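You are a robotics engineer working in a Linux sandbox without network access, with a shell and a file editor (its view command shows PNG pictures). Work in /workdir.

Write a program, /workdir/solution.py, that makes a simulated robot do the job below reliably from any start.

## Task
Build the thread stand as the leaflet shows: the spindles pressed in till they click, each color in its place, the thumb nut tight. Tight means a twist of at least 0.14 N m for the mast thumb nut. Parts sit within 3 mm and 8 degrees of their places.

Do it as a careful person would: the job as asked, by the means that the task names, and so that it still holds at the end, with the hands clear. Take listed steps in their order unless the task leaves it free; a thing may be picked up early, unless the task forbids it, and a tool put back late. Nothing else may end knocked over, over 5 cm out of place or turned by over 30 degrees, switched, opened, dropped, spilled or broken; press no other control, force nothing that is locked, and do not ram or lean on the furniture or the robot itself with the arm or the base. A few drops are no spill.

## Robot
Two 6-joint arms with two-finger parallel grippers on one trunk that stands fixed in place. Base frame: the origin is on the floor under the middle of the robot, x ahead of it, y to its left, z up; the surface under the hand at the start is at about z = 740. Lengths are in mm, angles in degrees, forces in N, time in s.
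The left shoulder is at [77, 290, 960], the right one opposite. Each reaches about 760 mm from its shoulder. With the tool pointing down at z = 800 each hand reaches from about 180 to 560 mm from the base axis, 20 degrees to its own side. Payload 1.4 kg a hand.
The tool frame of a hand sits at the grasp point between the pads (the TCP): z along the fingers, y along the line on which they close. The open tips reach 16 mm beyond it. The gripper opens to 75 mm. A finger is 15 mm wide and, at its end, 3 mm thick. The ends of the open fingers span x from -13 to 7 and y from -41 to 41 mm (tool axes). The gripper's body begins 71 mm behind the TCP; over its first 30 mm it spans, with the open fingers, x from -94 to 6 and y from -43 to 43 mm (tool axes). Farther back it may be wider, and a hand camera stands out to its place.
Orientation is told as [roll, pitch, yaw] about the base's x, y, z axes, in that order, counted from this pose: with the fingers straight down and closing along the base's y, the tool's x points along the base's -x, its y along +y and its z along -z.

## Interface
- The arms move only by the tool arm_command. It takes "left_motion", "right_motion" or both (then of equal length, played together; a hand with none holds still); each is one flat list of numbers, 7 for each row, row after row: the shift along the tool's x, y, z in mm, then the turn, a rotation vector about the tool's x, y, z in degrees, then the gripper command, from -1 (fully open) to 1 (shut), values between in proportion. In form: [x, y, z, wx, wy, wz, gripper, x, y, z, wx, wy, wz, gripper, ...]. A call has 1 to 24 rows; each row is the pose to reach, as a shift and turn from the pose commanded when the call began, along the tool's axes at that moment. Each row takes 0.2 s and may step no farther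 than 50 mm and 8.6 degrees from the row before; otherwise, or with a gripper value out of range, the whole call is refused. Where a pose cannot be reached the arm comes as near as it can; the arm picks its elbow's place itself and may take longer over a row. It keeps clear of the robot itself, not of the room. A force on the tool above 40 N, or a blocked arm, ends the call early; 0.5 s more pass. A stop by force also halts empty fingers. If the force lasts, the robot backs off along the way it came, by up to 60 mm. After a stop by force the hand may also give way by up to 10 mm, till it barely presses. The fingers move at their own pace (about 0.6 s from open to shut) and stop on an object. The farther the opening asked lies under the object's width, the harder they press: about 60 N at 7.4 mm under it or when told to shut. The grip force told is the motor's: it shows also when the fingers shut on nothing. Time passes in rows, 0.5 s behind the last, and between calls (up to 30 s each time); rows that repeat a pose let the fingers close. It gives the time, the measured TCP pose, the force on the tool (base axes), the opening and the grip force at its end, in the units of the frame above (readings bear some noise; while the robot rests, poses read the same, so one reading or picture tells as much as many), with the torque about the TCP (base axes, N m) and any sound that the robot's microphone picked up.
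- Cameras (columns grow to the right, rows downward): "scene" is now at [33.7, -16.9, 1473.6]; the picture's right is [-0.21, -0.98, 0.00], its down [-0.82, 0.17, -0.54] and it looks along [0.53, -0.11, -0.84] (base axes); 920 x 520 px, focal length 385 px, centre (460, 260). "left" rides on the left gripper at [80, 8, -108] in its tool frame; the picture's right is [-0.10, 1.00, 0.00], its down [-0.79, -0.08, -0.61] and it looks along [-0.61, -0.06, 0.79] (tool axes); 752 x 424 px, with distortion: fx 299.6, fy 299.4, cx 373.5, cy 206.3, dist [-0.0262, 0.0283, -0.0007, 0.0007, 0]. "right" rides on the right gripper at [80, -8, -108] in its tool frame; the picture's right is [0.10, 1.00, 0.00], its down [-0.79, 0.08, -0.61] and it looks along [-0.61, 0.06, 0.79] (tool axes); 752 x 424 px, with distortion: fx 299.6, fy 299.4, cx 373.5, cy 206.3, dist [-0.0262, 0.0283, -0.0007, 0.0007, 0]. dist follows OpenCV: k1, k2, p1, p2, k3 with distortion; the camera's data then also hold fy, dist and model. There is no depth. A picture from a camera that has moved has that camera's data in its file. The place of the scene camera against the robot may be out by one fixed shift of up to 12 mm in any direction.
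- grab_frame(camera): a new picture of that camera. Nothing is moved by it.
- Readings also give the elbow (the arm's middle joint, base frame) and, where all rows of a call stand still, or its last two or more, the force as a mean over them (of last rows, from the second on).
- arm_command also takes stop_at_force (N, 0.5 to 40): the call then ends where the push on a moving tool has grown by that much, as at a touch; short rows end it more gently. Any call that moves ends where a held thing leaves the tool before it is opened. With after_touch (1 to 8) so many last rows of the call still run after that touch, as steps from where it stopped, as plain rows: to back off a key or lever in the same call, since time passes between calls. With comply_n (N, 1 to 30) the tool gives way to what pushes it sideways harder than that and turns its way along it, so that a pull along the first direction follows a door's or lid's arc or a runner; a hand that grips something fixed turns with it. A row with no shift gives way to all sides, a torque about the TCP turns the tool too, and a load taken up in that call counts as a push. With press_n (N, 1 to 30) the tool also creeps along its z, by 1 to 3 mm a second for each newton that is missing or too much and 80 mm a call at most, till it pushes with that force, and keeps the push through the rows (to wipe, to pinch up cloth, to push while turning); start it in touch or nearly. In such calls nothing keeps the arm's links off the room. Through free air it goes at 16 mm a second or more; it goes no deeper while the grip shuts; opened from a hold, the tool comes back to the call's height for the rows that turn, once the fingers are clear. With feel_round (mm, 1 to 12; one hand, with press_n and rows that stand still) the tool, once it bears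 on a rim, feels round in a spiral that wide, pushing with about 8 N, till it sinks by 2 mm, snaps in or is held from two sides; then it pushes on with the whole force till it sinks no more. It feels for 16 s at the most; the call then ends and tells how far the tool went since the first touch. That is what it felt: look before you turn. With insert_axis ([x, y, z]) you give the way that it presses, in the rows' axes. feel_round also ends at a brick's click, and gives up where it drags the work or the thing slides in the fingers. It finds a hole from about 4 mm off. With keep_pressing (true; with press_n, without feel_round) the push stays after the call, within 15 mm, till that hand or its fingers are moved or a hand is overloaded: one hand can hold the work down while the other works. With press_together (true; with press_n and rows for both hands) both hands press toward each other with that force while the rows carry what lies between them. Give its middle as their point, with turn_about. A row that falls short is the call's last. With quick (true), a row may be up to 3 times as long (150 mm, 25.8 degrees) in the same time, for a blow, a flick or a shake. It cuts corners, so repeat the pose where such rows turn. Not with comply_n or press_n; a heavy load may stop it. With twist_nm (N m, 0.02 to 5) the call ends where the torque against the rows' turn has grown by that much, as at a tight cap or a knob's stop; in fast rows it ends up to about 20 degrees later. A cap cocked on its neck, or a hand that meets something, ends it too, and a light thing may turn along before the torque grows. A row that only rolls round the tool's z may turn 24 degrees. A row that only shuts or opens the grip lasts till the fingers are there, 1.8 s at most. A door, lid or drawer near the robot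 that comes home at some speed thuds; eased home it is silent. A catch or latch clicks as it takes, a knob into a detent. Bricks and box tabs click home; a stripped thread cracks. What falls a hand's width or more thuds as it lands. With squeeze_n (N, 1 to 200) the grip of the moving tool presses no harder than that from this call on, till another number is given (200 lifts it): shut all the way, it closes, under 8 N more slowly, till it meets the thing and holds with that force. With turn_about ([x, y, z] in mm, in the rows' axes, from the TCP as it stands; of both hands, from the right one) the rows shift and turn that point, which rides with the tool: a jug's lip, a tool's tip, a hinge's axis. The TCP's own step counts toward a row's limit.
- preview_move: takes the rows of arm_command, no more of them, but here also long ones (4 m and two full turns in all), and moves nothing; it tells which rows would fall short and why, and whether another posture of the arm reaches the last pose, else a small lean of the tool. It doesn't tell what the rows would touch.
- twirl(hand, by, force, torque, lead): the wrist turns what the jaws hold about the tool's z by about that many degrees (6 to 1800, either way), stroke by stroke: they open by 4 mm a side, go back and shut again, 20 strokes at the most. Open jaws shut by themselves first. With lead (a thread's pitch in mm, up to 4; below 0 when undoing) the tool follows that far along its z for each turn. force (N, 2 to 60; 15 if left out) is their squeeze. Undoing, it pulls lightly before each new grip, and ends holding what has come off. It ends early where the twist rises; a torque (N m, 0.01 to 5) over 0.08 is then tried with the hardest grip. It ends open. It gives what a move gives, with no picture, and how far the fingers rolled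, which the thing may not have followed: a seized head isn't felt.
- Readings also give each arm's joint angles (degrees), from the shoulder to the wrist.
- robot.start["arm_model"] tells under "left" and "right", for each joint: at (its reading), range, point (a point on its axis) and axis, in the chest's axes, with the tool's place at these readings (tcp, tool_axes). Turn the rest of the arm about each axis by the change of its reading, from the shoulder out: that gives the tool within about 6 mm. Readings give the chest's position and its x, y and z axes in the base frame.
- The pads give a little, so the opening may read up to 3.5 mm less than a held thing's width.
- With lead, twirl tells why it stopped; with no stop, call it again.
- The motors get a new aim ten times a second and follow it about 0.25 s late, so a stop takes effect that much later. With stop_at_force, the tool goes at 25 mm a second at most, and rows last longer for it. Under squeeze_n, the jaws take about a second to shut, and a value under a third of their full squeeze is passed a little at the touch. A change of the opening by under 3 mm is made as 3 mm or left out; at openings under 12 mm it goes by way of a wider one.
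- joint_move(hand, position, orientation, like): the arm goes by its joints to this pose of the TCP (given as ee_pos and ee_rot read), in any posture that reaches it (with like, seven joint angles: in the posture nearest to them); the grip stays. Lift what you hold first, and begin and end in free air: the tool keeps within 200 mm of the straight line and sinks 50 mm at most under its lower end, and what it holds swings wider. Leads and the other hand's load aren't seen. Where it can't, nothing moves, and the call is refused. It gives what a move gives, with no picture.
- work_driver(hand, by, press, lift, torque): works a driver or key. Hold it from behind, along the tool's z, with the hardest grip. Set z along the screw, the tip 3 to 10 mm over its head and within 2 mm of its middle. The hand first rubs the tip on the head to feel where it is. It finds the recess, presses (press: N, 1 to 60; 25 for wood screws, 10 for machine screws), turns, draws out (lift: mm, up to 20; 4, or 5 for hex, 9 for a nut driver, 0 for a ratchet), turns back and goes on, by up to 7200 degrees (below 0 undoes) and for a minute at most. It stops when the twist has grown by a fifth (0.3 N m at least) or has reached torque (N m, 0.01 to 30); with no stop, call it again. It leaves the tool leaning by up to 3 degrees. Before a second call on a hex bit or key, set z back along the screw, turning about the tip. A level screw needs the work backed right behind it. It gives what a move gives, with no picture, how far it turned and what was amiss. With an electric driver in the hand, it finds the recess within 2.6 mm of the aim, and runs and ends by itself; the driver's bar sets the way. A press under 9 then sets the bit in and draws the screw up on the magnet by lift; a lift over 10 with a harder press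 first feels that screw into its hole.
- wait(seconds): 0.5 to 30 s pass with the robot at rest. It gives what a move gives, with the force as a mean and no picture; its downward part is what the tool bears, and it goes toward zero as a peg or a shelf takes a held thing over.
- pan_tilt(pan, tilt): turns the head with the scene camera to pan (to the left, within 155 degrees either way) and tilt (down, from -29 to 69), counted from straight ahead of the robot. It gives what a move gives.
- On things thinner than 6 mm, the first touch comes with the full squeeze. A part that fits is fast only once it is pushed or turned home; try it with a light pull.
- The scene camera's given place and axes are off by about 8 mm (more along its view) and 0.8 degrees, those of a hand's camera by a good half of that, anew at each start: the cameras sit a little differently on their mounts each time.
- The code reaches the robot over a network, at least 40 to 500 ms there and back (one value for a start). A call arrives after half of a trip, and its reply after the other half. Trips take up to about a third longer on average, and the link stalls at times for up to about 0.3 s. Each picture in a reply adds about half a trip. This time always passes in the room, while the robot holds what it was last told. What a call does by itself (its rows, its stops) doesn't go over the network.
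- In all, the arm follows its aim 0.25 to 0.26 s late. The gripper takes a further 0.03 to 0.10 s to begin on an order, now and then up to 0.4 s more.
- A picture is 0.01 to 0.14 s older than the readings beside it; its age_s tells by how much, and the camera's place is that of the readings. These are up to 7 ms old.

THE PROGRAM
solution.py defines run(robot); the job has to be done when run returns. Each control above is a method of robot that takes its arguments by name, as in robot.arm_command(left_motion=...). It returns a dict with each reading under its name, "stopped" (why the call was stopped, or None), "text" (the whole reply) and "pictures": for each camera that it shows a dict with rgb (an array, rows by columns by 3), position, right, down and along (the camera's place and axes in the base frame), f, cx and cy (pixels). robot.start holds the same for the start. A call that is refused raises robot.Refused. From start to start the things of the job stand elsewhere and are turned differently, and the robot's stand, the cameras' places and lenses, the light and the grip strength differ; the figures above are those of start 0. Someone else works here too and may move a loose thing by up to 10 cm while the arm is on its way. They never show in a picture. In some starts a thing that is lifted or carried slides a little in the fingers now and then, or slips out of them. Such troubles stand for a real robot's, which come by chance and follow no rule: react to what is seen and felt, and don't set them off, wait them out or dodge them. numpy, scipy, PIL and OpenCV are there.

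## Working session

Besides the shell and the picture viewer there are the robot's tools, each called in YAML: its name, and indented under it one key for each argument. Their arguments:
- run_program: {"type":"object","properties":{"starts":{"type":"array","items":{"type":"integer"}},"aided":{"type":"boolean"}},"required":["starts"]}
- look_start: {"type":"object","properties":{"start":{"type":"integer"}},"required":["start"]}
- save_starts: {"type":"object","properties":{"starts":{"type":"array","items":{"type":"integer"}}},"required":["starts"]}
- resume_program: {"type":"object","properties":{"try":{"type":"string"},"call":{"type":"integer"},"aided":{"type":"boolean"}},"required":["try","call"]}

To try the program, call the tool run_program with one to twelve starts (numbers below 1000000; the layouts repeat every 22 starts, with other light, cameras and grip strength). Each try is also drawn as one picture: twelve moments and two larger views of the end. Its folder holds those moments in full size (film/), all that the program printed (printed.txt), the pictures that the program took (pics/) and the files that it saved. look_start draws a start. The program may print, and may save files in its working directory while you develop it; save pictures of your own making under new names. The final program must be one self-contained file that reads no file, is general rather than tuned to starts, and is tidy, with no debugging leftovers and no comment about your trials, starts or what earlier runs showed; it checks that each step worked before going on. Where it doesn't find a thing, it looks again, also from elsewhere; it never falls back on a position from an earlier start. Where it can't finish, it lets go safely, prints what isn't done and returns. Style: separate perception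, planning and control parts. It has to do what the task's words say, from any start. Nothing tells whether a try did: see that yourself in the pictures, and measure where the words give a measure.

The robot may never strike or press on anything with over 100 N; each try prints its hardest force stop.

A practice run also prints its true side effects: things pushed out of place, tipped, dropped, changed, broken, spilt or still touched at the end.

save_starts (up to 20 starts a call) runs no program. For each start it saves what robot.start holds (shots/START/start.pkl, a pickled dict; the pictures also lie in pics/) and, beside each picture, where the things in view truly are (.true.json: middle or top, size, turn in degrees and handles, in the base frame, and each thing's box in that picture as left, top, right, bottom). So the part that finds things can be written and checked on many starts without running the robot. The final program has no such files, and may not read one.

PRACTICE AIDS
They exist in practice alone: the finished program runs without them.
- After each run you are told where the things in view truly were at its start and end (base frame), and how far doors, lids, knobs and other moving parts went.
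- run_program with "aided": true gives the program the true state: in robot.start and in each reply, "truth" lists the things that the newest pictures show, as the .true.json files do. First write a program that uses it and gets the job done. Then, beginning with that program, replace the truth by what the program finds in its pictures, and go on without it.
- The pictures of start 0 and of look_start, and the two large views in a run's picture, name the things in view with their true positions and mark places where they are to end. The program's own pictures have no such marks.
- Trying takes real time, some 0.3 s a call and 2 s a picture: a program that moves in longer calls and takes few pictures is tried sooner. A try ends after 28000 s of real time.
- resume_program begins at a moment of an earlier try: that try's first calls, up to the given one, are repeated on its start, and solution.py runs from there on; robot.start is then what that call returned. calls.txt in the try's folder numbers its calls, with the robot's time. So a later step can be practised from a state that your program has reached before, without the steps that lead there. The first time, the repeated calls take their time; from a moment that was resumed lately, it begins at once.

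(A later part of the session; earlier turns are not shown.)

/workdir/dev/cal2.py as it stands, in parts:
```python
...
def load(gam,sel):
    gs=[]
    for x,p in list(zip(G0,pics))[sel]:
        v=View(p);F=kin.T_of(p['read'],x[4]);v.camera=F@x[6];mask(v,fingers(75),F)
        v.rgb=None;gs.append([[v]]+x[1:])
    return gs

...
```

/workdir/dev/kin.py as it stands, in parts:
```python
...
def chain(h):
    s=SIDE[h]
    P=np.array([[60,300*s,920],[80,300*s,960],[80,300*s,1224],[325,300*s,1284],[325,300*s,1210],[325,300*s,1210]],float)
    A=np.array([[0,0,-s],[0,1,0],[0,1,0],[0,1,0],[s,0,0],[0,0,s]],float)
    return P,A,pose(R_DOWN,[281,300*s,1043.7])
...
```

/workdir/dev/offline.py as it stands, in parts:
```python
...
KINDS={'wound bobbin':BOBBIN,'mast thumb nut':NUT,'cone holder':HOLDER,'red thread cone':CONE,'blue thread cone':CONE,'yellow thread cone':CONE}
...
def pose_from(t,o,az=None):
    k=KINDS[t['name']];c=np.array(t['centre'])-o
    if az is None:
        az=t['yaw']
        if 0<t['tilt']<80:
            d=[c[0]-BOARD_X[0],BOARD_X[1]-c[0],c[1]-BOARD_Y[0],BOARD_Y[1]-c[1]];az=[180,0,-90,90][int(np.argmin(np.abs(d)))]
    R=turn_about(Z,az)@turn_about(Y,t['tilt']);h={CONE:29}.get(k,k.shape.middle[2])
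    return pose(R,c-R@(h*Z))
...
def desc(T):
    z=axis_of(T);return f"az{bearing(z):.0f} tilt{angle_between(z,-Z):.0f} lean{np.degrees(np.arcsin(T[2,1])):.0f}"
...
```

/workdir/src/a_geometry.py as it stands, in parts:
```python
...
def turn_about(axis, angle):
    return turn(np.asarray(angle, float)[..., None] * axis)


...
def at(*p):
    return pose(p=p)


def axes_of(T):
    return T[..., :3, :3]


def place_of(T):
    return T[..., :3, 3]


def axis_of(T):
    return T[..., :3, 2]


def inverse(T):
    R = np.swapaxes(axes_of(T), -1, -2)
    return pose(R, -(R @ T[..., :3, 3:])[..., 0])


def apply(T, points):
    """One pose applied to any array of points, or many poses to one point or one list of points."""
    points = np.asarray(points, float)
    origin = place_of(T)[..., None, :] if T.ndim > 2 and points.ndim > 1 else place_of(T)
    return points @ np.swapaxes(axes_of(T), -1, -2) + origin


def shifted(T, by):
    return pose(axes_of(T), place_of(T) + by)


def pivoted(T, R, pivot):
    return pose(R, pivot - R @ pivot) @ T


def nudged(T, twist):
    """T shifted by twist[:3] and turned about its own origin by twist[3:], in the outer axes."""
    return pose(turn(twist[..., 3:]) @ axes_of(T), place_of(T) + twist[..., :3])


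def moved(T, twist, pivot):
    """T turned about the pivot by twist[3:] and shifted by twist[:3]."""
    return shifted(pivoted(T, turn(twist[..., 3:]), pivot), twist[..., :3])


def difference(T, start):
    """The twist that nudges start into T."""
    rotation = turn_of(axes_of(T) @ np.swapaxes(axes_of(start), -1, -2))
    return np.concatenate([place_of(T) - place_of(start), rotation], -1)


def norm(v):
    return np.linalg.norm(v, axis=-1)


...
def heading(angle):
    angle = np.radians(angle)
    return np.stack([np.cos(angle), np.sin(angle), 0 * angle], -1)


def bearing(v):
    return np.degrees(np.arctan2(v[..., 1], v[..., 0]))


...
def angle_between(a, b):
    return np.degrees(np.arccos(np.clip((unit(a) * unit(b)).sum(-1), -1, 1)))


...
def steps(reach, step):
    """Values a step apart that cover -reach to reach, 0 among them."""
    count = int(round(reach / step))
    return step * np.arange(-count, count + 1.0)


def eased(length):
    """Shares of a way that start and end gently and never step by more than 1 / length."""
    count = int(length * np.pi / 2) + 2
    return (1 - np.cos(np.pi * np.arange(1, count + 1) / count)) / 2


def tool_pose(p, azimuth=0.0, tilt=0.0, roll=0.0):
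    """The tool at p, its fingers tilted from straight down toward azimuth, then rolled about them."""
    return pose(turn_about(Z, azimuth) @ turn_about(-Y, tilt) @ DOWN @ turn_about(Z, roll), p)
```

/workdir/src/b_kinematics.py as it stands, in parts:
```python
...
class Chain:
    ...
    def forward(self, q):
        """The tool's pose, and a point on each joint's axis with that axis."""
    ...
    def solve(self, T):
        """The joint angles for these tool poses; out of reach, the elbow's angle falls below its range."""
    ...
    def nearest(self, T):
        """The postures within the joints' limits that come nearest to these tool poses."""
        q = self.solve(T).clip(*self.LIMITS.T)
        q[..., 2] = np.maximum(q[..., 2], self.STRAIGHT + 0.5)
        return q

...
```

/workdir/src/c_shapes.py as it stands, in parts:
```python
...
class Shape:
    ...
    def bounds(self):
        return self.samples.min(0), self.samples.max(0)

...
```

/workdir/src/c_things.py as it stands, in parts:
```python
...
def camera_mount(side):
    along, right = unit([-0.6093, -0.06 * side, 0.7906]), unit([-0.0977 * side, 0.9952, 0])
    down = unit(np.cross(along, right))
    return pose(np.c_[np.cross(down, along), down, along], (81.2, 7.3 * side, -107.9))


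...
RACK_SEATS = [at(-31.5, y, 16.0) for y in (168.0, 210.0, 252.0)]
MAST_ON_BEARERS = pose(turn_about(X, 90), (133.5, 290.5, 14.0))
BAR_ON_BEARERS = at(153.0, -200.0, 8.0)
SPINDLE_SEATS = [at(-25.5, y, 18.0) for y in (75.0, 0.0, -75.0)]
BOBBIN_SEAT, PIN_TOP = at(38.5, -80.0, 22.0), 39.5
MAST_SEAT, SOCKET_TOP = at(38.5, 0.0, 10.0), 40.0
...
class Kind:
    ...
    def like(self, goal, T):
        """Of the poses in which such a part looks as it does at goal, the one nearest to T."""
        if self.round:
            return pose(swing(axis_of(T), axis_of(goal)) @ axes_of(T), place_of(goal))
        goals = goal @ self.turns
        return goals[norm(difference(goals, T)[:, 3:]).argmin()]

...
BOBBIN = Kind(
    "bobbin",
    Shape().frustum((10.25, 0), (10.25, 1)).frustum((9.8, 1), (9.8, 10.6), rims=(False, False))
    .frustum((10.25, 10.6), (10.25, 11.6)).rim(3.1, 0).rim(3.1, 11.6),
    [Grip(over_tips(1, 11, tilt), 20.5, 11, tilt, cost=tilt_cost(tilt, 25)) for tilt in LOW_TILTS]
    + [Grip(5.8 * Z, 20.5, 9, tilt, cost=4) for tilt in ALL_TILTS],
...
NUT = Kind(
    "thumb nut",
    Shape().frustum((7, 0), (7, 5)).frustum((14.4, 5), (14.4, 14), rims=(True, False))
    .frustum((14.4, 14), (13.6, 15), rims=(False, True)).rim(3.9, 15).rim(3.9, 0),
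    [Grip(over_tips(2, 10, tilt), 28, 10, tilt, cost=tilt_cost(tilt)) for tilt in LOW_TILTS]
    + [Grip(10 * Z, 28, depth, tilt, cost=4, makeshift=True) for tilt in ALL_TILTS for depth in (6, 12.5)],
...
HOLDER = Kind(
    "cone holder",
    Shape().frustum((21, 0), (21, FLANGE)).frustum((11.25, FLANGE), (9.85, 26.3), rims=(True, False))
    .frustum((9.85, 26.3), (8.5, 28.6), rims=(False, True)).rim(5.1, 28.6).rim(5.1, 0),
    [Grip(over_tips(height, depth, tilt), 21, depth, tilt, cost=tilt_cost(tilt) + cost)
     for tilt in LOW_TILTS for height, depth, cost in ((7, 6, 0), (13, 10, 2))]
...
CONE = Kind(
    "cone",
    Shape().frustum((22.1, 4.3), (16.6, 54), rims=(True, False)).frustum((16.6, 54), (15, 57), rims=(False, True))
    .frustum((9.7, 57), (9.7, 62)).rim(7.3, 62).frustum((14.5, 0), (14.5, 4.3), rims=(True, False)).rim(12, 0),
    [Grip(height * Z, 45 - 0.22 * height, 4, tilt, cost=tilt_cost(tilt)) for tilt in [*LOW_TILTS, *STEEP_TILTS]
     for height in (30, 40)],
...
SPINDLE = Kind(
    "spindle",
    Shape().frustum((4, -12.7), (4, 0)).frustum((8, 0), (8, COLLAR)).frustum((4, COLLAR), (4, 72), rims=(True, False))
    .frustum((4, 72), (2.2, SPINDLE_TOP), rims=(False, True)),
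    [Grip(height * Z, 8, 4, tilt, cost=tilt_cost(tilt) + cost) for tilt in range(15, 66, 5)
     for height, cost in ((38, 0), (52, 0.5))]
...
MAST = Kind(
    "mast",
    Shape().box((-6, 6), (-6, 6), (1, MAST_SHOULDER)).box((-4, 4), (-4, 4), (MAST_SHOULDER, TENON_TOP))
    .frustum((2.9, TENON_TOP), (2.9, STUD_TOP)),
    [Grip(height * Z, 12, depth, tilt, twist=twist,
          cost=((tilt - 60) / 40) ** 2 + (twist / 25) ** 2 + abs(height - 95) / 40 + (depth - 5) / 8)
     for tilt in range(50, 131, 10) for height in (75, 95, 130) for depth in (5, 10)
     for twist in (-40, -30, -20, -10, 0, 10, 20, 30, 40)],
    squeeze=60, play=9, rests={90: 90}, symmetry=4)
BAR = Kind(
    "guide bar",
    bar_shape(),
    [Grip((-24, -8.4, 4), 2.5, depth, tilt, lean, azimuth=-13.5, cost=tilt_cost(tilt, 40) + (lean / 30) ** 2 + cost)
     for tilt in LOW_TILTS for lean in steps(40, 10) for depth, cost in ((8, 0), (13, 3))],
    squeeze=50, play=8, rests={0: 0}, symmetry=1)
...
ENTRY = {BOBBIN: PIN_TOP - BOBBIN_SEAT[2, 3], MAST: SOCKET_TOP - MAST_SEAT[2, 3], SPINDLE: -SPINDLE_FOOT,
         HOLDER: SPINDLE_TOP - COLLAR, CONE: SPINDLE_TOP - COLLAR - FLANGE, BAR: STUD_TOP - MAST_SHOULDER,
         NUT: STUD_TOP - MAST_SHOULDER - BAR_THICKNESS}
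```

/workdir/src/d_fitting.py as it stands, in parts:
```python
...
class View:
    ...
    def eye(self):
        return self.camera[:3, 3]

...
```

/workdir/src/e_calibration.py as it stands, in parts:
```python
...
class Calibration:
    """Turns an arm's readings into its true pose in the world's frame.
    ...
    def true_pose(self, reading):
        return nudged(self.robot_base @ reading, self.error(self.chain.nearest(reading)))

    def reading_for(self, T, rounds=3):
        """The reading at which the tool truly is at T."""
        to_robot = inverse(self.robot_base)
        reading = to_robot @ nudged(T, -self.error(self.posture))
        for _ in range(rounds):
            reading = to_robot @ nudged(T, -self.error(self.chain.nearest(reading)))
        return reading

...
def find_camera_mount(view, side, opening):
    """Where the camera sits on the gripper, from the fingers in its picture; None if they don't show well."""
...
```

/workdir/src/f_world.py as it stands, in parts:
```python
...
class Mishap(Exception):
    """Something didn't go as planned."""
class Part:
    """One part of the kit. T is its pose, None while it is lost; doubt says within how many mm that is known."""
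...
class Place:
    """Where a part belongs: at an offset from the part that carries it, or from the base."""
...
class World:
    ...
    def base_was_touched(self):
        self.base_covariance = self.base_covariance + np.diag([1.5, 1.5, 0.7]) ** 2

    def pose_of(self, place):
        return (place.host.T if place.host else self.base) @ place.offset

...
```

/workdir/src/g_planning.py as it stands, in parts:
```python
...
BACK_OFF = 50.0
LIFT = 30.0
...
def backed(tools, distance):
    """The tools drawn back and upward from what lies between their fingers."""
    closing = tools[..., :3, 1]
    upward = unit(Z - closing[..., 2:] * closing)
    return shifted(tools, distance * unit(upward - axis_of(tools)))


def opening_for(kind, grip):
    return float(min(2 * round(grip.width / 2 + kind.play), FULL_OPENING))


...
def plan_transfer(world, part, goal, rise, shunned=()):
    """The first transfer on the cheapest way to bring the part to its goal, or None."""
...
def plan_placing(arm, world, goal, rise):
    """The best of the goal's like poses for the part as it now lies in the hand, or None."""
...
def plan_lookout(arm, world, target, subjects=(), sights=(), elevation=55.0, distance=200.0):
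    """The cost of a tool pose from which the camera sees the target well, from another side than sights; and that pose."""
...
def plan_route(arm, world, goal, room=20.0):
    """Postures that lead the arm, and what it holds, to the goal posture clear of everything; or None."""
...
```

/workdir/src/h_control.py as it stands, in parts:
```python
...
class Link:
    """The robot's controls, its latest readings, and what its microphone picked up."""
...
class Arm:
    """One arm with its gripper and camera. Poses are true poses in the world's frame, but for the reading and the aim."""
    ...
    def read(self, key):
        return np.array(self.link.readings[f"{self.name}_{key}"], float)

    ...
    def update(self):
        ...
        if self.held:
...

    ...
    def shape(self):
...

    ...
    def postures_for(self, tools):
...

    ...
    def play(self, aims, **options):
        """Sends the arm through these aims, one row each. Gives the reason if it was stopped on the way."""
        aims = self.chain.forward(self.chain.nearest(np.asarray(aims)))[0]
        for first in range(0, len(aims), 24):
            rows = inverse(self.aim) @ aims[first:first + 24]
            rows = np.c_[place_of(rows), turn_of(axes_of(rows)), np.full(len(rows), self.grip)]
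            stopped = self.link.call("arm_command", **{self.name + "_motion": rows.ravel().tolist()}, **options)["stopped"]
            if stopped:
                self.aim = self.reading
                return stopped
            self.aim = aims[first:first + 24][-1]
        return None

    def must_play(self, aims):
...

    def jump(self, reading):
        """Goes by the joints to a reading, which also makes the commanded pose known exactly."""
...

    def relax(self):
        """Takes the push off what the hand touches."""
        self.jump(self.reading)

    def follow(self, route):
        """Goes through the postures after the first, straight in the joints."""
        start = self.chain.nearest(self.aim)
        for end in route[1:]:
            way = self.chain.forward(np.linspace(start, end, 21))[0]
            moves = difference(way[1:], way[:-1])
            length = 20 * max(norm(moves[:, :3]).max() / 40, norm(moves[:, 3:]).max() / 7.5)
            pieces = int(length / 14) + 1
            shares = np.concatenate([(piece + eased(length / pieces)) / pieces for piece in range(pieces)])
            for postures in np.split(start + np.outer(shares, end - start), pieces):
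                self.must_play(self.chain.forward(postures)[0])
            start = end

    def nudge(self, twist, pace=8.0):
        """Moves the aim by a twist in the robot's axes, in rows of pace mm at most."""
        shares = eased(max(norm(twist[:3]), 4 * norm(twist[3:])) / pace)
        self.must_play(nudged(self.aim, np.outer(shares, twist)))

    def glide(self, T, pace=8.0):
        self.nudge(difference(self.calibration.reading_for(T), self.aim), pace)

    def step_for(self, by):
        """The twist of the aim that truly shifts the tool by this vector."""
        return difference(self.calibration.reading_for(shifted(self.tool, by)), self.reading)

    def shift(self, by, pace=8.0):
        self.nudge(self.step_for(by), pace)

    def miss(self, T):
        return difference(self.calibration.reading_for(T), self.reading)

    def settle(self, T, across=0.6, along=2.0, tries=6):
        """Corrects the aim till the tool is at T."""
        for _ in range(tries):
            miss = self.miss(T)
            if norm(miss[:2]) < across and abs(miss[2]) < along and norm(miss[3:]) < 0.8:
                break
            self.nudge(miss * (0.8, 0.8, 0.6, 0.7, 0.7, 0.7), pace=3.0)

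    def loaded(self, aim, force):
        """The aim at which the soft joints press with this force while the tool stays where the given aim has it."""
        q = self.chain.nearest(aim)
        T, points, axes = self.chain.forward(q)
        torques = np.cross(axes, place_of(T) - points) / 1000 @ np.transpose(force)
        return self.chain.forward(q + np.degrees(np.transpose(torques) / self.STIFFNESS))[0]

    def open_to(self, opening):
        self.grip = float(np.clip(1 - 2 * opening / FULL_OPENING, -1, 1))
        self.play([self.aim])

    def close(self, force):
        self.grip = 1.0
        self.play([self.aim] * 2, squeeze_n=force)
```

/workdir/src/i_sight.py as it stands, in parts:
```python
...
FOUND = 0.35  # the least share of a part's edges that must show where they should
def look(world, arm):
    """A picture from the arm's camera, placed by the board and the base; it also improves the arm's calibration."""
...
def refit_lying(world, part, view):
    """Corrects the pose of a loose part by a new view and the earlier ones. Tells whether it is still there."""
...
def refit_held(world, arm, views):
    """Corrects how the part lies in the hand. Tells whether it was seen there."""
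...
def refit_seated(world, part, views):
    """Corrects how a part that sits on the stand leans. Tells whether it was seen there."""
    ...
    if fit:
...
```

```bash
cd /workdir && python3 - <<'E'
def sub(path,old,new,count=1):
    s=open(path).read();assert old in s,(path,old);open(path,'w').write(s.replace(old,new,count))
sub('src/c_things.py','for height in (75, 95, 130) for depth in (5, 10)\n     for twist in (-40, -30, -20, -10, 0, 10, 20, 30, 40)]','for height in (75, 95, 112, 130) for depth in (5, 10)\n     for twist in (-36, -30, -24, -12, 0, 12, 24, 30, 36)]')
s=open('src/h_control.py').read()
a=s.index('    def relax(self):');b=s.index('    def follow(self')
s=s[:a]+s[b:]
a=s.index('    def nudge(self');b=s.index('    def open_to')
s=s[:a]+'''    def nudge(self, twist, pace=8.0):
        """Moves the aim by a twist in the robot's axes, in rows of pace mm at most."""
        shares = eased(max(norm(twist[:3]), 4 * norm(twist[3:])) / pace)
        self.must_play(nudged(self.aim, np.outer(shares, twist)))

    def glide(self, T, pace=8.0):
        self.nudge(difference(self.calibration.reading_for(T), self.aim), pace)

    def relax(self):
        """Takes the push off what the hand touches."""
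        self.nudge(difference(self.reading, self.aim), pace=5.0)

    @property
    def lead(self):
        """The pose that fine moves go by: that of the held part, else that of the tool."""
        return self.held.T if self.held else self.tool

    def correct(self, twist, pace=3.0):
        """Moves the aim by as much as should give the lead this twist."""
        target = moved(self.tool, twist, place_of(self.lead))
        self.nudge(difference(self.calibration.reading_for(target), self.reading), pace)

    def shift(self, by, pace=8.0):
        self.correct(np.r_[by, 0, 0, 0], pace)

    def settle(self, T, across=0.6, along=2.0, tries=6):
        """Corrects the aim till the lead is at T."""
        for _ in range(tries):
            miss = difference(T, self.lead)
            if norm(miss[:2]) < across and abs(miss[2]) < along and norm(miss[3:]) < 0.8:
                break
            self.correct(miss * (0.8, 0.8, 0.6, 0.7, 0.7, 0.7))

    def loaded(self, aims, forces):
        """The aims at which the soft joints push with these forces while the tool stays where the given aims have it."""
        q = self.chain.nearest(aims)
        T, points, axes = self.chain.forward(q)
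        levers = np.cross(axes, place_of(T)[..., None, :] - points) / 1000
        torques = (levers * (forces @ axes_of(self.calibration.robot_base))[..., None, :]).sum(-1)
        return self.chain.forward(q + np.degrees(torques / self.STIFFNESS))[0]

    @property
    def push(self):
        """The force with which the joints push the tool, by how far it trails its aim."""
        _, points, axes = self.chain.forward(self.posture)
        levers = np.cross(axes, place_of(self.reading) - points) / 1000
        compliance = levers.T @ (levers / self.STIFFNESS[:, None]) * 1000
        return axes_of(self.calibration.robot_base) @ np.linalg.solve(compliance, place_of(self.aim) - place_of(self.reading))

'''+s[b:]
s=s.replace('''            if stopped:
                self.aim = self.reading
                return stopped''','''            if stopped:
                self.jump(self.reading)
                return stopped''')
open('src/h_control.py','w').write(s)
E
cat > src/j_handling.py <<'E'
import numpy as np
from a_geometry import *
from c_things import *
from f_world import *
from g_planning import *
from h_control import *
from i_sight import *
from tracing import trace

# ======================================================================== control: handling the parts

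HOVER = 7.0


def parking_reading(arm):
    return tool_pose((220, 430 * arm.side, 1010), 25 * arm.side)


def travel(world, arm, T):
    route = plan_route(arm, world, arm.postures_for(T))
    if route is None:
        raise Mishap(f"the {arm.name} arm has no free way")
    arm.follow(route)


def park(world, arm):
    if norm(place_of(arm.reading) - place_of(parking_reading(arm))) > 20:
        travel(world, arm, arm.calibration.true_pose(parking_reading(arm)))


def other_arm(world, arm):
    return next(other for other in world.arms if other is not arm)


def post_lookout(world, arms, target, **wishes):
    """Sends the arm that is best placed for it to look at the target. Gives that arm, or None."""
    plans = [(*plan_lookout(arm, world, target, **wishes), arm) for arm in arms]
    cost, tool, arm = min(plans, key=lambda plan: plan[0])
    if not np.isfinite(cost):
        return None
    travel(world, arm, tool)
    trace("lookout", arm, cost)
    return arm


def take(world, part, transfer):
    """Grips the part as planned and lifts it."""
    arm, grip, planned = transfer.arm, transfer.grip, part.middle
    park(world, other_arm(world, arm))
    arm.release_opening = opening_for(part.kind, grip)
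    arm.open_to(arm.release_opening)
    travel(world, arm, backed(part.T @ transfer.tool_on_part, BACK_OFF))
    for distance in (18, 3):
        if not refit_lying(world, part, look(world, arm)):
            part.T = None
            arm.glide(backed(arm.tool, 30))
            raise Mishap(f"the {part.name} isn't where it was")
        if norm(part.middle - planned) > 8:
            arm.glide(backed(arm.tool, 30))
            raise Mishap(f"the {part.name} has moved")
        arm.glide(backed(part.T @ transfer.tool_on_part, distance), pace=5.0)
    tool = part.T @ transfer.tool_on_part
    arm.settle(tool, across=1.0, along=1.2)
    arm.close(part.kind.squeeze)
    trace("closed", arm, part, tool)
    if not -4.5 < arm.opening - grip.width < 5 or arm.opening < grip.width / 4:
        part.doubt, part.views = 8.0, []
        arm.open_to(arm.release_opening)
        arm.glide(backed(tool, BACK_OFF))
        raise Mishap(f"the fingers missed the {part.name}")
    off = difference(inverse(arm.tool) @ tool, np.eye(4)) * (1, 0, 1, 0, 1, 0)
    arm.held, arm.in_hand = part, nudged(np.eye(4), off) @ inverse(grip.holding)
    part.seat, part.views = None, []
    arm.update()
    arm.shift(LIFT * Z, pace=5.0)
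    if not refit_held(world, arm, [look(world, arm)]):
        trace("note", "not seen in hand")


def let_go(arm):
    """Opens the fingers round what they hold, and backs off."""
    arm.relax()
    arm.held = None
    arm.open_to(arm.release_opening)
    arm.glide(backed(arm.tool, BACK_OFF), pace=6.0)


def height_over(goal, T):
    return (place_of(T) - place_of(goal)) @ axis_of(goal)


def raised(goal, height):
    return shifted(goal, height * axis_of(goal))


def carry_over(world, arm, goal, rise):
    """Brings the held part to rise mm over the goal, turned as suits the arm."""
    goal = plan_placing(arm, world, goal, rise)
    if goal is None:
        raise Mishap(f"the {arm.held.name} lies badly in the hand")
    travel(world, arm, raised(goal, rise) @ inverse(arm.in_hand))


def set_down(world, arm, goal):
    """Puts the held part down on a level support."""
    part = arm.held
    part.T = part.T
    goal = plan_placing(arm, world, goal, LIFT)
    if goal is None:
        raise Mishap(f"the {part.name} lies badly in the hand")
    travel(world, arm, shifted(goal, LIFT * Z) @ inverse(arm.in_hand))
    refit_held(world, arm, [look(world, arm)])
    goal = part.kind.like(goal, part.T)
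    arm.glide(shifted(goal, HOVER * Z) @ inverse(arm.in_hand), pace=5.0)
    arm.settle(shifted(goal, 5 * Z), across=2.0)
    arm.shift(-9 * Z, pace=2.0)
    let_go(arm)
    part.doubt = 8.0


def line_up(world, arm, place):
    """Sets the held part right over its place, as both hands' cameras see it. Gives the pose that it is to go down to."""
    part, entry = arm.held, ENTRY[arm.held.kind]
    goal = world.pose_of(place)
    carry_over(world, arm, goal, entry + HOVER + 10)
    foot = apply(goal, (entry + part.shape.bounds[0][2] + HOVER) * Z)
    helper = post_lookout(world, [other_arm(world, arm)], foot, subjects=[part, place.host], elevation=35.0, distance=180.0,
                          sights=[foot - place_of(arm.tool @ arm.mount)])
    for attempt in range(4):
        views = [look(world, each) for each in (arm, helper) if each]
        if place.host:
            refit_seated(world, place.host, views)
        if not refit_held(world, arm, views):
            raise Mishap(f"the {part.name} doesn't show in the hand")
        goal = part.kind.like(world.pose_of(place), part.T)
        miss = difference(raised(goal, entry + HOVER), part.T)
        trace("line_up", arm, part, miss)
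        if attempt and norm(miss[:2]) < 1.2 and abs(miss[2]) < 4 and norm(miss[3:]) < 1.5:
            break
        arm.correct(miss)
        arm.settle(raised(goal, entry + HOVER))
    return goal


def steer_down(arm, goal, height):
    """Leads the held part down the goal's axis in short steps. Tells whether it got to the height."""
    while height_over(goal, arm.lead) > height:
        if arm.push @ -Z > 3.0:
            return False
        miss = difference(raised(goal, height_over(goal, arm.lead)), arm.lead)
        arm.correct((miss * (0.6, 0.6, 0, 0.3, 0.3, 0.3)).clip(-1, 1) - np.r_[2.5 * axis_of(goal), 0, 0, 0], pace=1.5)
        trace("steer", arm, goal)
    return True


def rub(arm, goal, sideways, twist=0.0, down=3.0):
    """Presses the held part down lightly, pushing it round in a growing circle and turning it to and fro."""
    angles = 45.0 * np.arange(1, 25)
    size = np.minimum(np.linspace(0.5, 1.2, 24), np.linspace(6, 0, 24)).clip(max=1)
    start = nudged(arm.reading, np.r_[place_of(arm.aim - arm.reading) * (0.5, 0.5, 0), 0, 0, 0])
    axis = axis_of(goal) @ axes_of(arm.calibration.robot_base)
    pivot = apply(arm.reading, place_of(arm.in_hand))
    turned = pivoted(start, turn_about(axis, twist * size * np.sin(np.radians(angles * 2 / 3))), pivot)
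    arm.must_play(arm.loaded(turned, sideways * size[:, None] * heading(angles) - down * axis_of(goal)))
    trace("rub", arm, goal)


def insert(world, arm, goal, depth, sideways=3.0):
    """Leads the held part onto its place till it is depth mm past its entry."""
    wanted = ENTRY[arm.held.kind] - depth
    if not steer_down(arm, goal, wanted):
        world.base_was_touched()
        rub(arm, goal, sideways)
        if height_over(goal, arm.lead) > wanted + 1:
            arm.relax()
            arm.shift((HOVER + 3) * axis_of(goal), pace=3.0)
            return False
    return True


def slide_home(arm, goal, twist=0.0):
    """Lowers a part that has entered till it sits. Tells whether it does."""
    arm.shift(-(height_over(goal, arm.lead) + 4) * axis_of(goal), pace=4.0)
    trace("slid", arm, goal)
    for down in (3.0, 5.0, 8.0):
        if height_over(goal, arm.lead) < 1.5:
            break
        rub(arm, goal, 2.0, twist, down)
    return height_over(goal, arm.lead) < 3.0


def press_home(arm, goal, force):
    """Pushes the held part down its axis with a force that grows to this, and eases off again."""
    shares = np.r_[eased(7), 1, 1, 1, 1 - eased(4)]
    stopped = arm.play(arm.loaded(arm.reading, -np.outer(np.maximum(shares * force, 3), axis_of(goal))))
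    trace("pressed", arm, goal, stopped)
E
sed -i '/^    part.T = part.T$/d' src/j_handling.py
cat > dev/tracing.py <<'E'
"development traces"
import time,pickle,numpy as np
np.set_printoptions(precision=2,suppress=True,linewidth=200)
from a_geometry import *
STATE={'truth':[],'n':0,'origin':np.zeros(3),'file':None,'t0':time.time(),'clock':0}
SHOTS=[]
def log(*a):
    if STATE['file'] is None: STATE['file']=open('log.txt','w',buffering=1)
    print(f"#{STATE['n']}",*a,file=STATE['file'])
NAMES={'bobbin':'wound bobbin','thumb nut':'mast thumb nut','mast':'square mast'}
def truth_of(part):
    if part.T is None: return None
    ts=[t for t in STATE['truth'] if 'centre' in t and (t['name']==NAMES.get(part.name,part.name) or part.colour and t['name']==part.colour+' thread cone')]
    return min(ts,key=lambda t:norm(np.array(t['centre'])-STATE['origin']-part.middle)) if ts else None
def err(part,T=None):
    t=truth_of(part)
    if not t: return ''
    T=part.T if T is None else T;m=part.shape.middle if part.kind.name!='cone' else np.array([0,0,29.])
    return f"err{apply(T,m)-(np.array(t['centre'])-STATE['origin'])} tilt {angle_between(axis_of(T),Z):.1f}/{t['tilt']}"
def dump(view,items,tag):
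    SHOTS.append(dict(rgb=view.rgb.astype(np.uint8),camera=view.camera,focal=view.focal,centre=view.centre,dist=view.distortion,blocked=np.packbits(view.blocked),tag=tag,cam='hand',items=items,truth=STATE['truth']));view.shot=len(SHOTS)-1
def save(): pickle.dump(SHOTS,open('shots.pkl','wb'))
def state(arm,goal):
    d=difference(arm.lead,goal);return f"off{d} push{arm.push} F{arm.read('ft_force')} w{arm.opening}"
def trace(what,*a):
    if what=='look':
        arm,view,an=a;dump(view,[],arm.name[0]);f=an.fit;log('  look',view.shot,arm.name[0],'sup',f.supports,f.counts,'tw',f.values[:6],'base',difference(an.base,np.eye(4))[[0,1,5]])
    elif what=='refit':
        part,views,fit=a
        for v in views:
            if hasattr(v,'shot'): SHOTS[v.shot]['items'].append((part.kind.name,fit.T))
        log('  refit',part.name,[getattr(v,'shot',-1) for v in views],'sup %.2f n %d'%(fit.support,fit.count),fit.values,err(part,fit.T))
    elif what=='lookout': z=axis_of(a[0].tool);log('  lookout',a[0].name[0],'cost %.1f az %.0f tilt %.0f'%(a[1],bearing(z),angle_between(z,-Z)))
    elif what=='closed': log(' closed',a[1].name,'w',a[0].opening,'g',a[0].read('grip_force'),'off',difference(a[0].tool,a[2]))
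    elif what=='line_up': log(' line_up',a[1].name,'miss',a[2])
    elif what in('steer','rub','slid','pressed'): log(' ',what,state(*a[:2]),*a[2:])
    else: log(what,*a)
class Spy:
    KNOWN=('left','right','chest','head','clock','text','truth','pictures','arm_model','taken')
    def __init__(s,robot): s.robot=robot;s.start=robot.start;s.Refused=robot.Refused;STATE['truth']=robot.start.get('truth') or []
    def __getattr__(s,name):
        def call(**k):
            r=getattr(s.robot,name)(**k);STATE['n']+=1;STATE['truth']=r.get('truth') or STATE['truth'];STATE['clock']=r.get('clock',STATE['clock'])
            if name!='grab_frame':
                extra=[l for l in r['text'].split('\n') if l and not l.startswith(s.KNOWN)]
                if extra: log('   !',name,*[e[:260] for e in extra])
            return r
        return call
E
cat > dev/aided.py <<'E'
"aided harness: truth gives the rough places only"
import sys,pickle,traceback
sys.path[:0]=['/workdir/src','/workdir/dev']
from tracing import *
from j_handling import *
from offline import KINDS,pose_from,desc
np.set_printoptions(precision=2,suppress=True,linewidth=200)
def boot(robot):
    link=Link(Spy(robot));w=World();w.arms=[Arm(link,'left'),Arm(link,'right')]
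    for a in w.arms: a.jump(parking_reading(a))
    link.call('pan_tilt',pan=0,tilt=55);link.view('scene');th=STATE['truth']
    b=[t for t in th if t['name']=='thread stand base'][0]['centre'];o=STATE['origin']=np.array([round((b[0]-4.5)/50)*50+4.5,b[1],751.]);log('origin',o)
    for a in w.arms: a.calibration=Calibration(a.chain,at(*-o),a.posture);a.update()
    w.parts=[Part(KINDS[t['name']],pose_from(t,o),6.,t['name'].split()[0] if 'thread cone' in t['name'] else None) for t in th if t['name'] in KINDS]
    w.parts+=[Part(SPINDLE,T,1.) for T in RACK_SEATS]+[Part(MAST,MAST_ON_BEARERS,1.),Part(BAR,BAR_ON_BEARERS,1.)]
    for a in w.arms:
        for k,(target,el,d) in enumerate((((0,0,10),60,290),((0,60*a.side,10),40,225),((30,130*a.side,10),70,225))):
            post_lookout(w,[a],np.array(target,float),elevation=el,distance=d)
            if k==0: a.mount=find_camera_mount(link.view(a.name),a.side,a.opening);log('mount',difference(a.mount,camera_mount(a.side)))
            look(w,a)
        park(w,a)
    return link,w
def inspect(w,p):
    sights=[];p.views=[]
    for k in range(2):
        a=post_lookout(w,w.arms,p.middle,subjects=[p],sights=sights);v=look(w,a);sights.append(p.middle-v.eye)
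        if not refit_lying(w,p,v): log('NOT FOUND',p.name)
def checkpoint(w,link,name):
    r=link.robot;link.robot=None;rd=link.readings;link.readings=None
    for p in w.parts: p.views=[]
    class P(pickle.Pickler):
        def persistent_id(s,o):
            if isinstance(o,Kind): return ('k',o.name)
            for k in ALLK:
                if o is k.shape: return ('s',k.name)
    P(open(f'cp_{name}.pkl','wb')).dump((w,link,STATE['origin'],STATE['n']));link.robot=r;link.readings=rd;log('checkpoint',name,'clock',STATE['clock'],'real %.0f'%(time.time()-STATE['t0']))
ALLK=[BOBBIN,NUT,HOLDER,CONE,SPINDLE,MAST,BAR]
def restore(robot,path):
    class U(pickle.Unpickler):
        def persistent_load(s,i): k=[k for k in ALLK if k.name==i[1]][0];return k if i[0]=='k' else k.shape
    w,link,STATE['origin'],STATE['n']=U(open(path,'rb')).load();link.robot=Spy(robot);link.readings=robot.start;return link,w
def fetch(w,p,place):
    for k in range(4):
        if p.doubt>2: inspect(w,p)
        tr=plan_transfer(w,p,w.pose_of(place),ENTRY[p.kind]+HOVER+10);log('PLAN',p.name,tr.arm.name,tr.final,'cost %.1f'%tr.cost,desc(p.T@tr.tool_on_part),'hold',desc(tr.grip.holding),place_of(tr.grip.holding))
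        take(w,p,tr)
        if tr.final: return tr.arm
        set_down(w,tr.arm,tr.goal)
def install(w,link,p,place):
    a=fetch(w,p,place)
    for k in range(3):
        goal=line_up(w,a,place)
        if insert(w,a,goal,4.): break
    else: raise Mishap('no entry')
    if p.kind is SPINDLE: press_home(a,goal,28)
    else: log('home',slide_home(a,goal,3. if p.kind in(BAR,MAST) else 0.))
    let_go(a);p.T=goal;p.seat=inverse(w.base)@goal;p.doubt=1.;w.base_was_touched()
    refit_seated(w,p,[look(w,b) for b in w.arms])
E
cat > solution.py <<'E'
import sys;sys.path.insert(0,'/workdir/dev')
from aided import *
def run(robot):
  try:
    link,w=boot(robot);of=lambda k:[p for p in w.parts if p.kind is k];checkpoint(w,link,'boot')
    install(w,link,of(BOBBIN)[0],Place(BOBBIN_SEAT));checkpoint(w,link,'bobbin')
    m=of(MAST)[0];install(w,link,m,Place(MAST_SEAT));checkpoint(w,link,'mast')
    install(w,link,of(SPINDLE)[0],Place(SPINDLE_SEATS[2]));checkpoint(w,link,'spindle')
  except Exception: log(traceback.format_exc())
  finally: save()
E
python3 -c "import solution"
```

```text
(no output)
```

run_program:
  starts: [11]
  aided: true

```text
start 11: the program ran to its end; ended at 4 s after 4 calls; force stops 0; side effects: none; picture: runs/014_start11/film.png
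truly, at the start (base frame, mm): cone holder middle [566.0, 268.0, 765.0], turned 33.0 degrees; red thread cone middle [570.0, -309.0, 780.0], turned 59.0 degrees; cone holder middle [417.0, 263.0, 762.0], turned -17.0 degrees; yellow thread cone middle [507.0, -376.0, 769.0], turned -5.0 degrees; cone holder middle [473.0, 386.0, 765.0], turned 144.0 degrees; blue thread cone middle [474.0, -234.0, 780.0], turned 144.0 degrees; square mast middle [638.0, 214.0, 765.0], turned 44.0 degrees; guide bar middle [627.0, -170.0, 763.0], turned -90.0 degrees; wound bobbin middle [628.0, 55.0, 757.0], turned -90.0 degrees; spindle middle [473.0, 282.0, 797.0], turned -90.0 degrees; spindle middle [473.0, 240.0, 797.0], turned -90.0 degrees; spindle middle [473.0, 198.0, 797.0], turned -90.0 degrees; mast thumb nut middle [396.0, -28.0, 747.0], turned 95.0 degrees; thread stand base middle [505.0, 30.0, 771.0], turned -90.0 degrees; thread stand parts board middle [558.0, 30.0, 753.0], turned -90.0 degrees
truly, at the end (base frame, mm): cone holder middle [566.0, 268.0, 765.0], turned 33.0 degrees; red thread cone middle [570.0, -309.0, 780.0], turned 59.0 degrees; cone holder middle [417.0, 263.0, 762.0], turned -17.0 degrees; yellow thread cone middle [507.0, -376.0, 769.0], turned -5.0 degrees; cone holder middle [473.0, 386.0, 765.0], turned 144.0 degrees; blue thread cone middle [474.0, -234.0, 780.0], turned 144.0 degrees; square mast middle [638.0, 214.0, 765.0], turned 44.0 degrees; guide bar middle [627.0, -170.0, 763.0], turned -90.0 degrees; wound bobbin middle [628.0, 55.0, 757.0], turned -90.0 degrees; spindle middle [473.0, 282.0, 797.0], turned -90.0 degrees; spindle middle [473.0, 240.0, 797.0], turned -90.0 degrees; spindle middle [473.0, 198.0, 797.0],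 turned -90.0 degrees; mast thumb nut middle [396.0, -28.0, 747.0], turned 95.0 degrees; jar sealer middle [365.0, 830.0, 970.0], turned 0.0 degrees
truly, parts that move: jar sealer head slides from 0 (shut) to 36 (open) mm: 0.2 at the start, 0.2 to 0.2 on the way, 0.2 at the end
```

```bash
cd /workdir && cat runs/014_start11/log.txt | sed 's/  */ /g; s/\[ /[/g' | cut -c1-190
```

```text
#4 Traceback (most recent call last):
 File "solution.py", line 5, in run
 link,w=boot(robot);of=lambda k:[p for p in w.parts if p.kind is k];checkpoint(w,link,'boot')
 ~~~~^^^^^^^
 File "/workdir/dev/aided.py", line 12, in boot
 b=[t for t in th if t['name']=='thread stand base'][0]['centre'];o=STATE['origin']=np.array([round((b[0]-4.5)/50)*50+4.5,b[1],751.]);log('origin',o)
 ~~~~~~~~~~~~~~~~~~~~~~~~~~~~~~~~~~~~~~~~~~~~~~~~~^^^
IndexError: list index out of range
```

```bash
cd /workdir && python3 - <<'E'
import pickle
S=pickle.load(open('runs/011_start20/shots.pkl','rb'));t=S[8]['truth'];print(type(t),len(t),str(t)[:300])
E
ls runs/014_start11/pics; cat runs/014_start11/printed.txt
```

```text
<class 'list'> 16 [{'name': 'cone holder', 'centre': [683.0, 125.0, 754.0], 'size': [42.0, 42.0, 29.0], 'yaw': -2.0, 'tilt': 0, 'foot_top_z': [740.0, 769.0]}, {'name': 'red thread cone', 'centre': [382.0, -398.0, 780.0], 'size': [44.0, 44.0, 58.0], 'yaw': 149.0, 'tilt': 0, 'foot_top_z': [751.0, 809.0]}, {'name': 'con
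000_left.json
000_left.png
000_right.json
000_right.png
000_scene.json
000_scene.png
004_scene.json
004_scene.png
```

View /workdir/runs/014_start11/pics/004_scene.png

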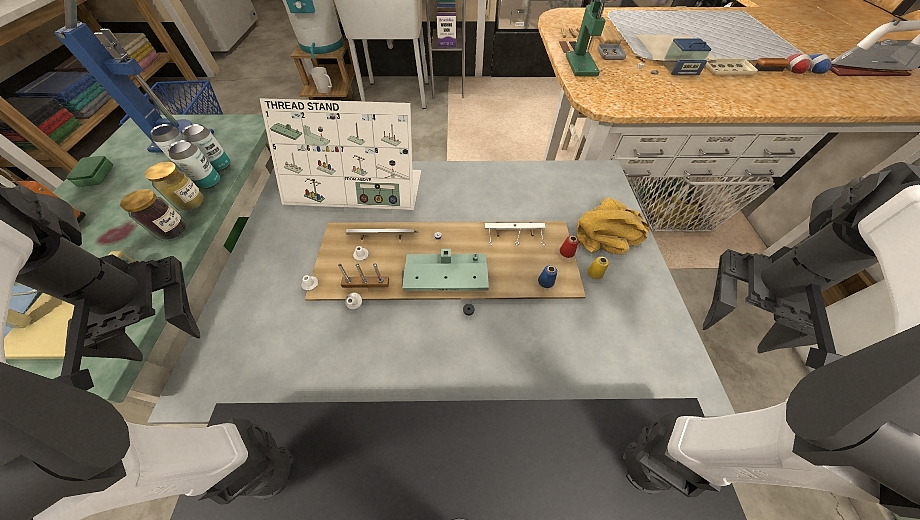

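```bash
cd /workdir && python3 - <<'E'
s=open('dev/aided.py').read()
s=s.replace("link.call('pan_tilt',pan=0,tilt=55);link.view('scene');th=STATE['truth']","link.call('pan_tilt',pan=0,tilt=55);link.view('scene');log([t['name'] for t in STATE['truth']]);th=list({(t['name'],tuple(t['centre'])):t for t in STATE['truth']+robot.start['truth'] if 'centre' in t}.values())")
s=s.replace("b=[t for t in th if t['name']=='thread stand base'][0]['centre'];o=STATE['origin']=np.array([round((b[0]-4.5)/50)*50+4.5,b[1],751.])","b=[t for t in th if t['name']=='square mast'][0]['centre'];o=STATE['origin']=np.array([b[0]-133.5,round((b[1]-185)/10)*10,751.])")
open('dev/aided.py','w').write(s)
E
cat > dev/lg.sh <<'E'
#!/bin/bash
# lg.sh [run-glob] [grep -v pattern]
d=$(ls -d /workdir/runs/${1:-*} | tail -1); sed 's/  */ /g; s/\[ /[/g; s/ \]/]/g' $d/log.txt | grep -v "${2:-zzzz}" | cut -c1-${3:-200}
E
chmod +x dev/lg.sh
```

```text
(no output)
```

run_program:
  starts: [11]
  aided: true

```text
start 11: the program ran to its end; ended at 11 s after 7 calls; force stops 0; side effects: none; picture: runs/015_start11/film.png
truly, at the start (base frame, mm): cone holder middle [566.0, 268.0, 765.0], turned 33.0 degrees; red thread cone middle [570.0, -309.0, 780.0], turned 59.0 degrees; cone holder middle [417.0, 263.0, 762.0], turned -17.0 degrees; yellow thread cone middle [507.0, -376.0, 769.0], turned -5.0 degrees; cone holder middle [473.0, 386.0, 765.0], turned 144.0 degrees; blue thread cone middle [474.0, -234.0, 780.0], turned 144.0 degrees; square mast middle [638.0, 214.0, 765.0], turned 44.0 degrees; guide bar middle [627.0, -170.0, 763.0], turned -90.0 degrees; wound bobbin middle [628.0, 55.0, 757.0], turned -90.0 degrees; spindle middle [473.0, 282.0, 797.0], turned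 -90.0 degrees; spindle middle [473.0, 240.0, 797.0], turned -90.0 degrees; spindle middle [473.0, 198.0, 797.0], turned -90.0 degrees; mast thumb nut middle [396.0, -28.0, 747.0], turned 95.0 degrees; thread stand base middle [505.0, 30.0, 771.0], turned -90.0 degrees; thread stand parts board middle [558.0, 30.0, 753.0], turned -90.0 degrees
truly, at the end (base frame, mm): cone holder middle [566.0, 268.0, 765.0], turned 33.0 degrees; red thread cone middle [570.0, -309.0, 780.0], turned 59.0 degrees; cone holder middle [417.0, 263.0, 762.0], turned -17.0 degrees; yellow thread cone middle [507.0, -376.0, 769.0], turned -5.0 degrees; cone holder middle [473.0, 386.0, 765.0], turned 144.0 degrees; blue thread cone middle [474.0, -234.0, 780.0], turned 144.0 degrees; square mast middle [638.0, 214.0, 765.0], turned 44.0 degrees; guide bar middle [627.0, -170.0, 763.0], turned -90.0 degrees; wound bobbin middle [628.0, 55.0, 757.0], turned -90.0 degrees; spindle middle [473.0, 282.0, 797.0], turned -90.0 degrees; spindle middle [473.0, 240.0, 797.0], turned -90.0 degrees; spindle middle [473.0, 198.0, 797.0], turned -90.0 degrees; mast thumb nut middle [396.0, -28.0, 747.0], turned 95.0 degrees; thread stand base middle [505.0, 30.0, 771.0], turned -90.0 degrees; thread stand parts board middle [558.0, 30.0, 753.0], turned -90.0 degrees
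truly, parts that move: jar sealer head slides from 0 (shut) to 36 (open) mm: 0.2 at the start, 0.2 to 0.2 on the way, 0.2 at the end
```

```bash
cd /workdir && dev/lg.sh
```

```text
#4 ['cone holder', 'red thread cone', 'cone holder', 'yellow thread cone', 'cone holder', 'blue thread cone', 'square mast', 'guide bar', 'wound bobbin', 'spindle', 'spindle', 'spindle', 'mast thumb n
#4 origin [504.5 30. 751.]
#6 lookout l cost 0.3 az -45 tilt 15
#7 Traceback (most recent call last):
 File "solution.py", line 5, in run
 link,w=boot(robot);of=lambda k:[p for p in w.parts if p.kind is k];checkpoint(w,link,'boot')
 ~~~~^^^^^^^
 File "/workdir/dev/aided.py", line 19, in boot
 if k==0: a.mount=find_camera_mount(link.view(a.name),a.side,a.opening);log('mount',difference(a.mount,camera_mount(a.side)))
 ~~~~~~~~~~~~~~~~~^^^^^^^^^^^^^^^^^^^^^^^^^^^^^^^^^^^^
 File "/workdir/src/e_calibration.py", line 95, in find_camera_mount
 start = best_starts(view, [(outline, tool)], twists, tcp, reach=30, stride=2)[0]
 ~~~~~~~~~~~^^^^^^^^^^^^^^^^^^^^^^^^^^^^^^^^^^^^^^^^^^^^^^^^^^^^^^^^^^
 File "/workdir/src/d_fitting.py", line 151, in best_starts
 edges = [visible_edges(view, *body, [*others, *placed[:i], *placed[i + 1:]], gap) for i, body in enumerate(placed)]
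 ~~~~~~~~~~~~~^^^^^^^^^^^^^^^^^^^^^^^^^^^^^^^^^^^^^^^^^^^^^^^^^^^^^^^^^^^
 File "/workdir/src/d_fitting.py", line 96, in visible_edges
 points, directions = shape.edges(eye, gap / view.scale(apply(T, shape.middle)))
 ^^^^^^^^^^^^
 val = self.func(instance)
 File "/workdir/src/c_shapes.py", line 106, in middle
 return np.mean(self.bounds, 0)
 ^^^^^^^^^^^
 val = self.func(instance)
 File "/workdir/src/c_shapes.py", line 102, in bounds
 return self.samples.min(0), self.samples.max(0)
 ^^^^^^^^^^^^
 val = self.func(instance)
 File "/workdir/src/c_shapes.py", line 97, in samples
 points = np.concatenate(between_corners)
ValueError: need at least one array to concatenate
```

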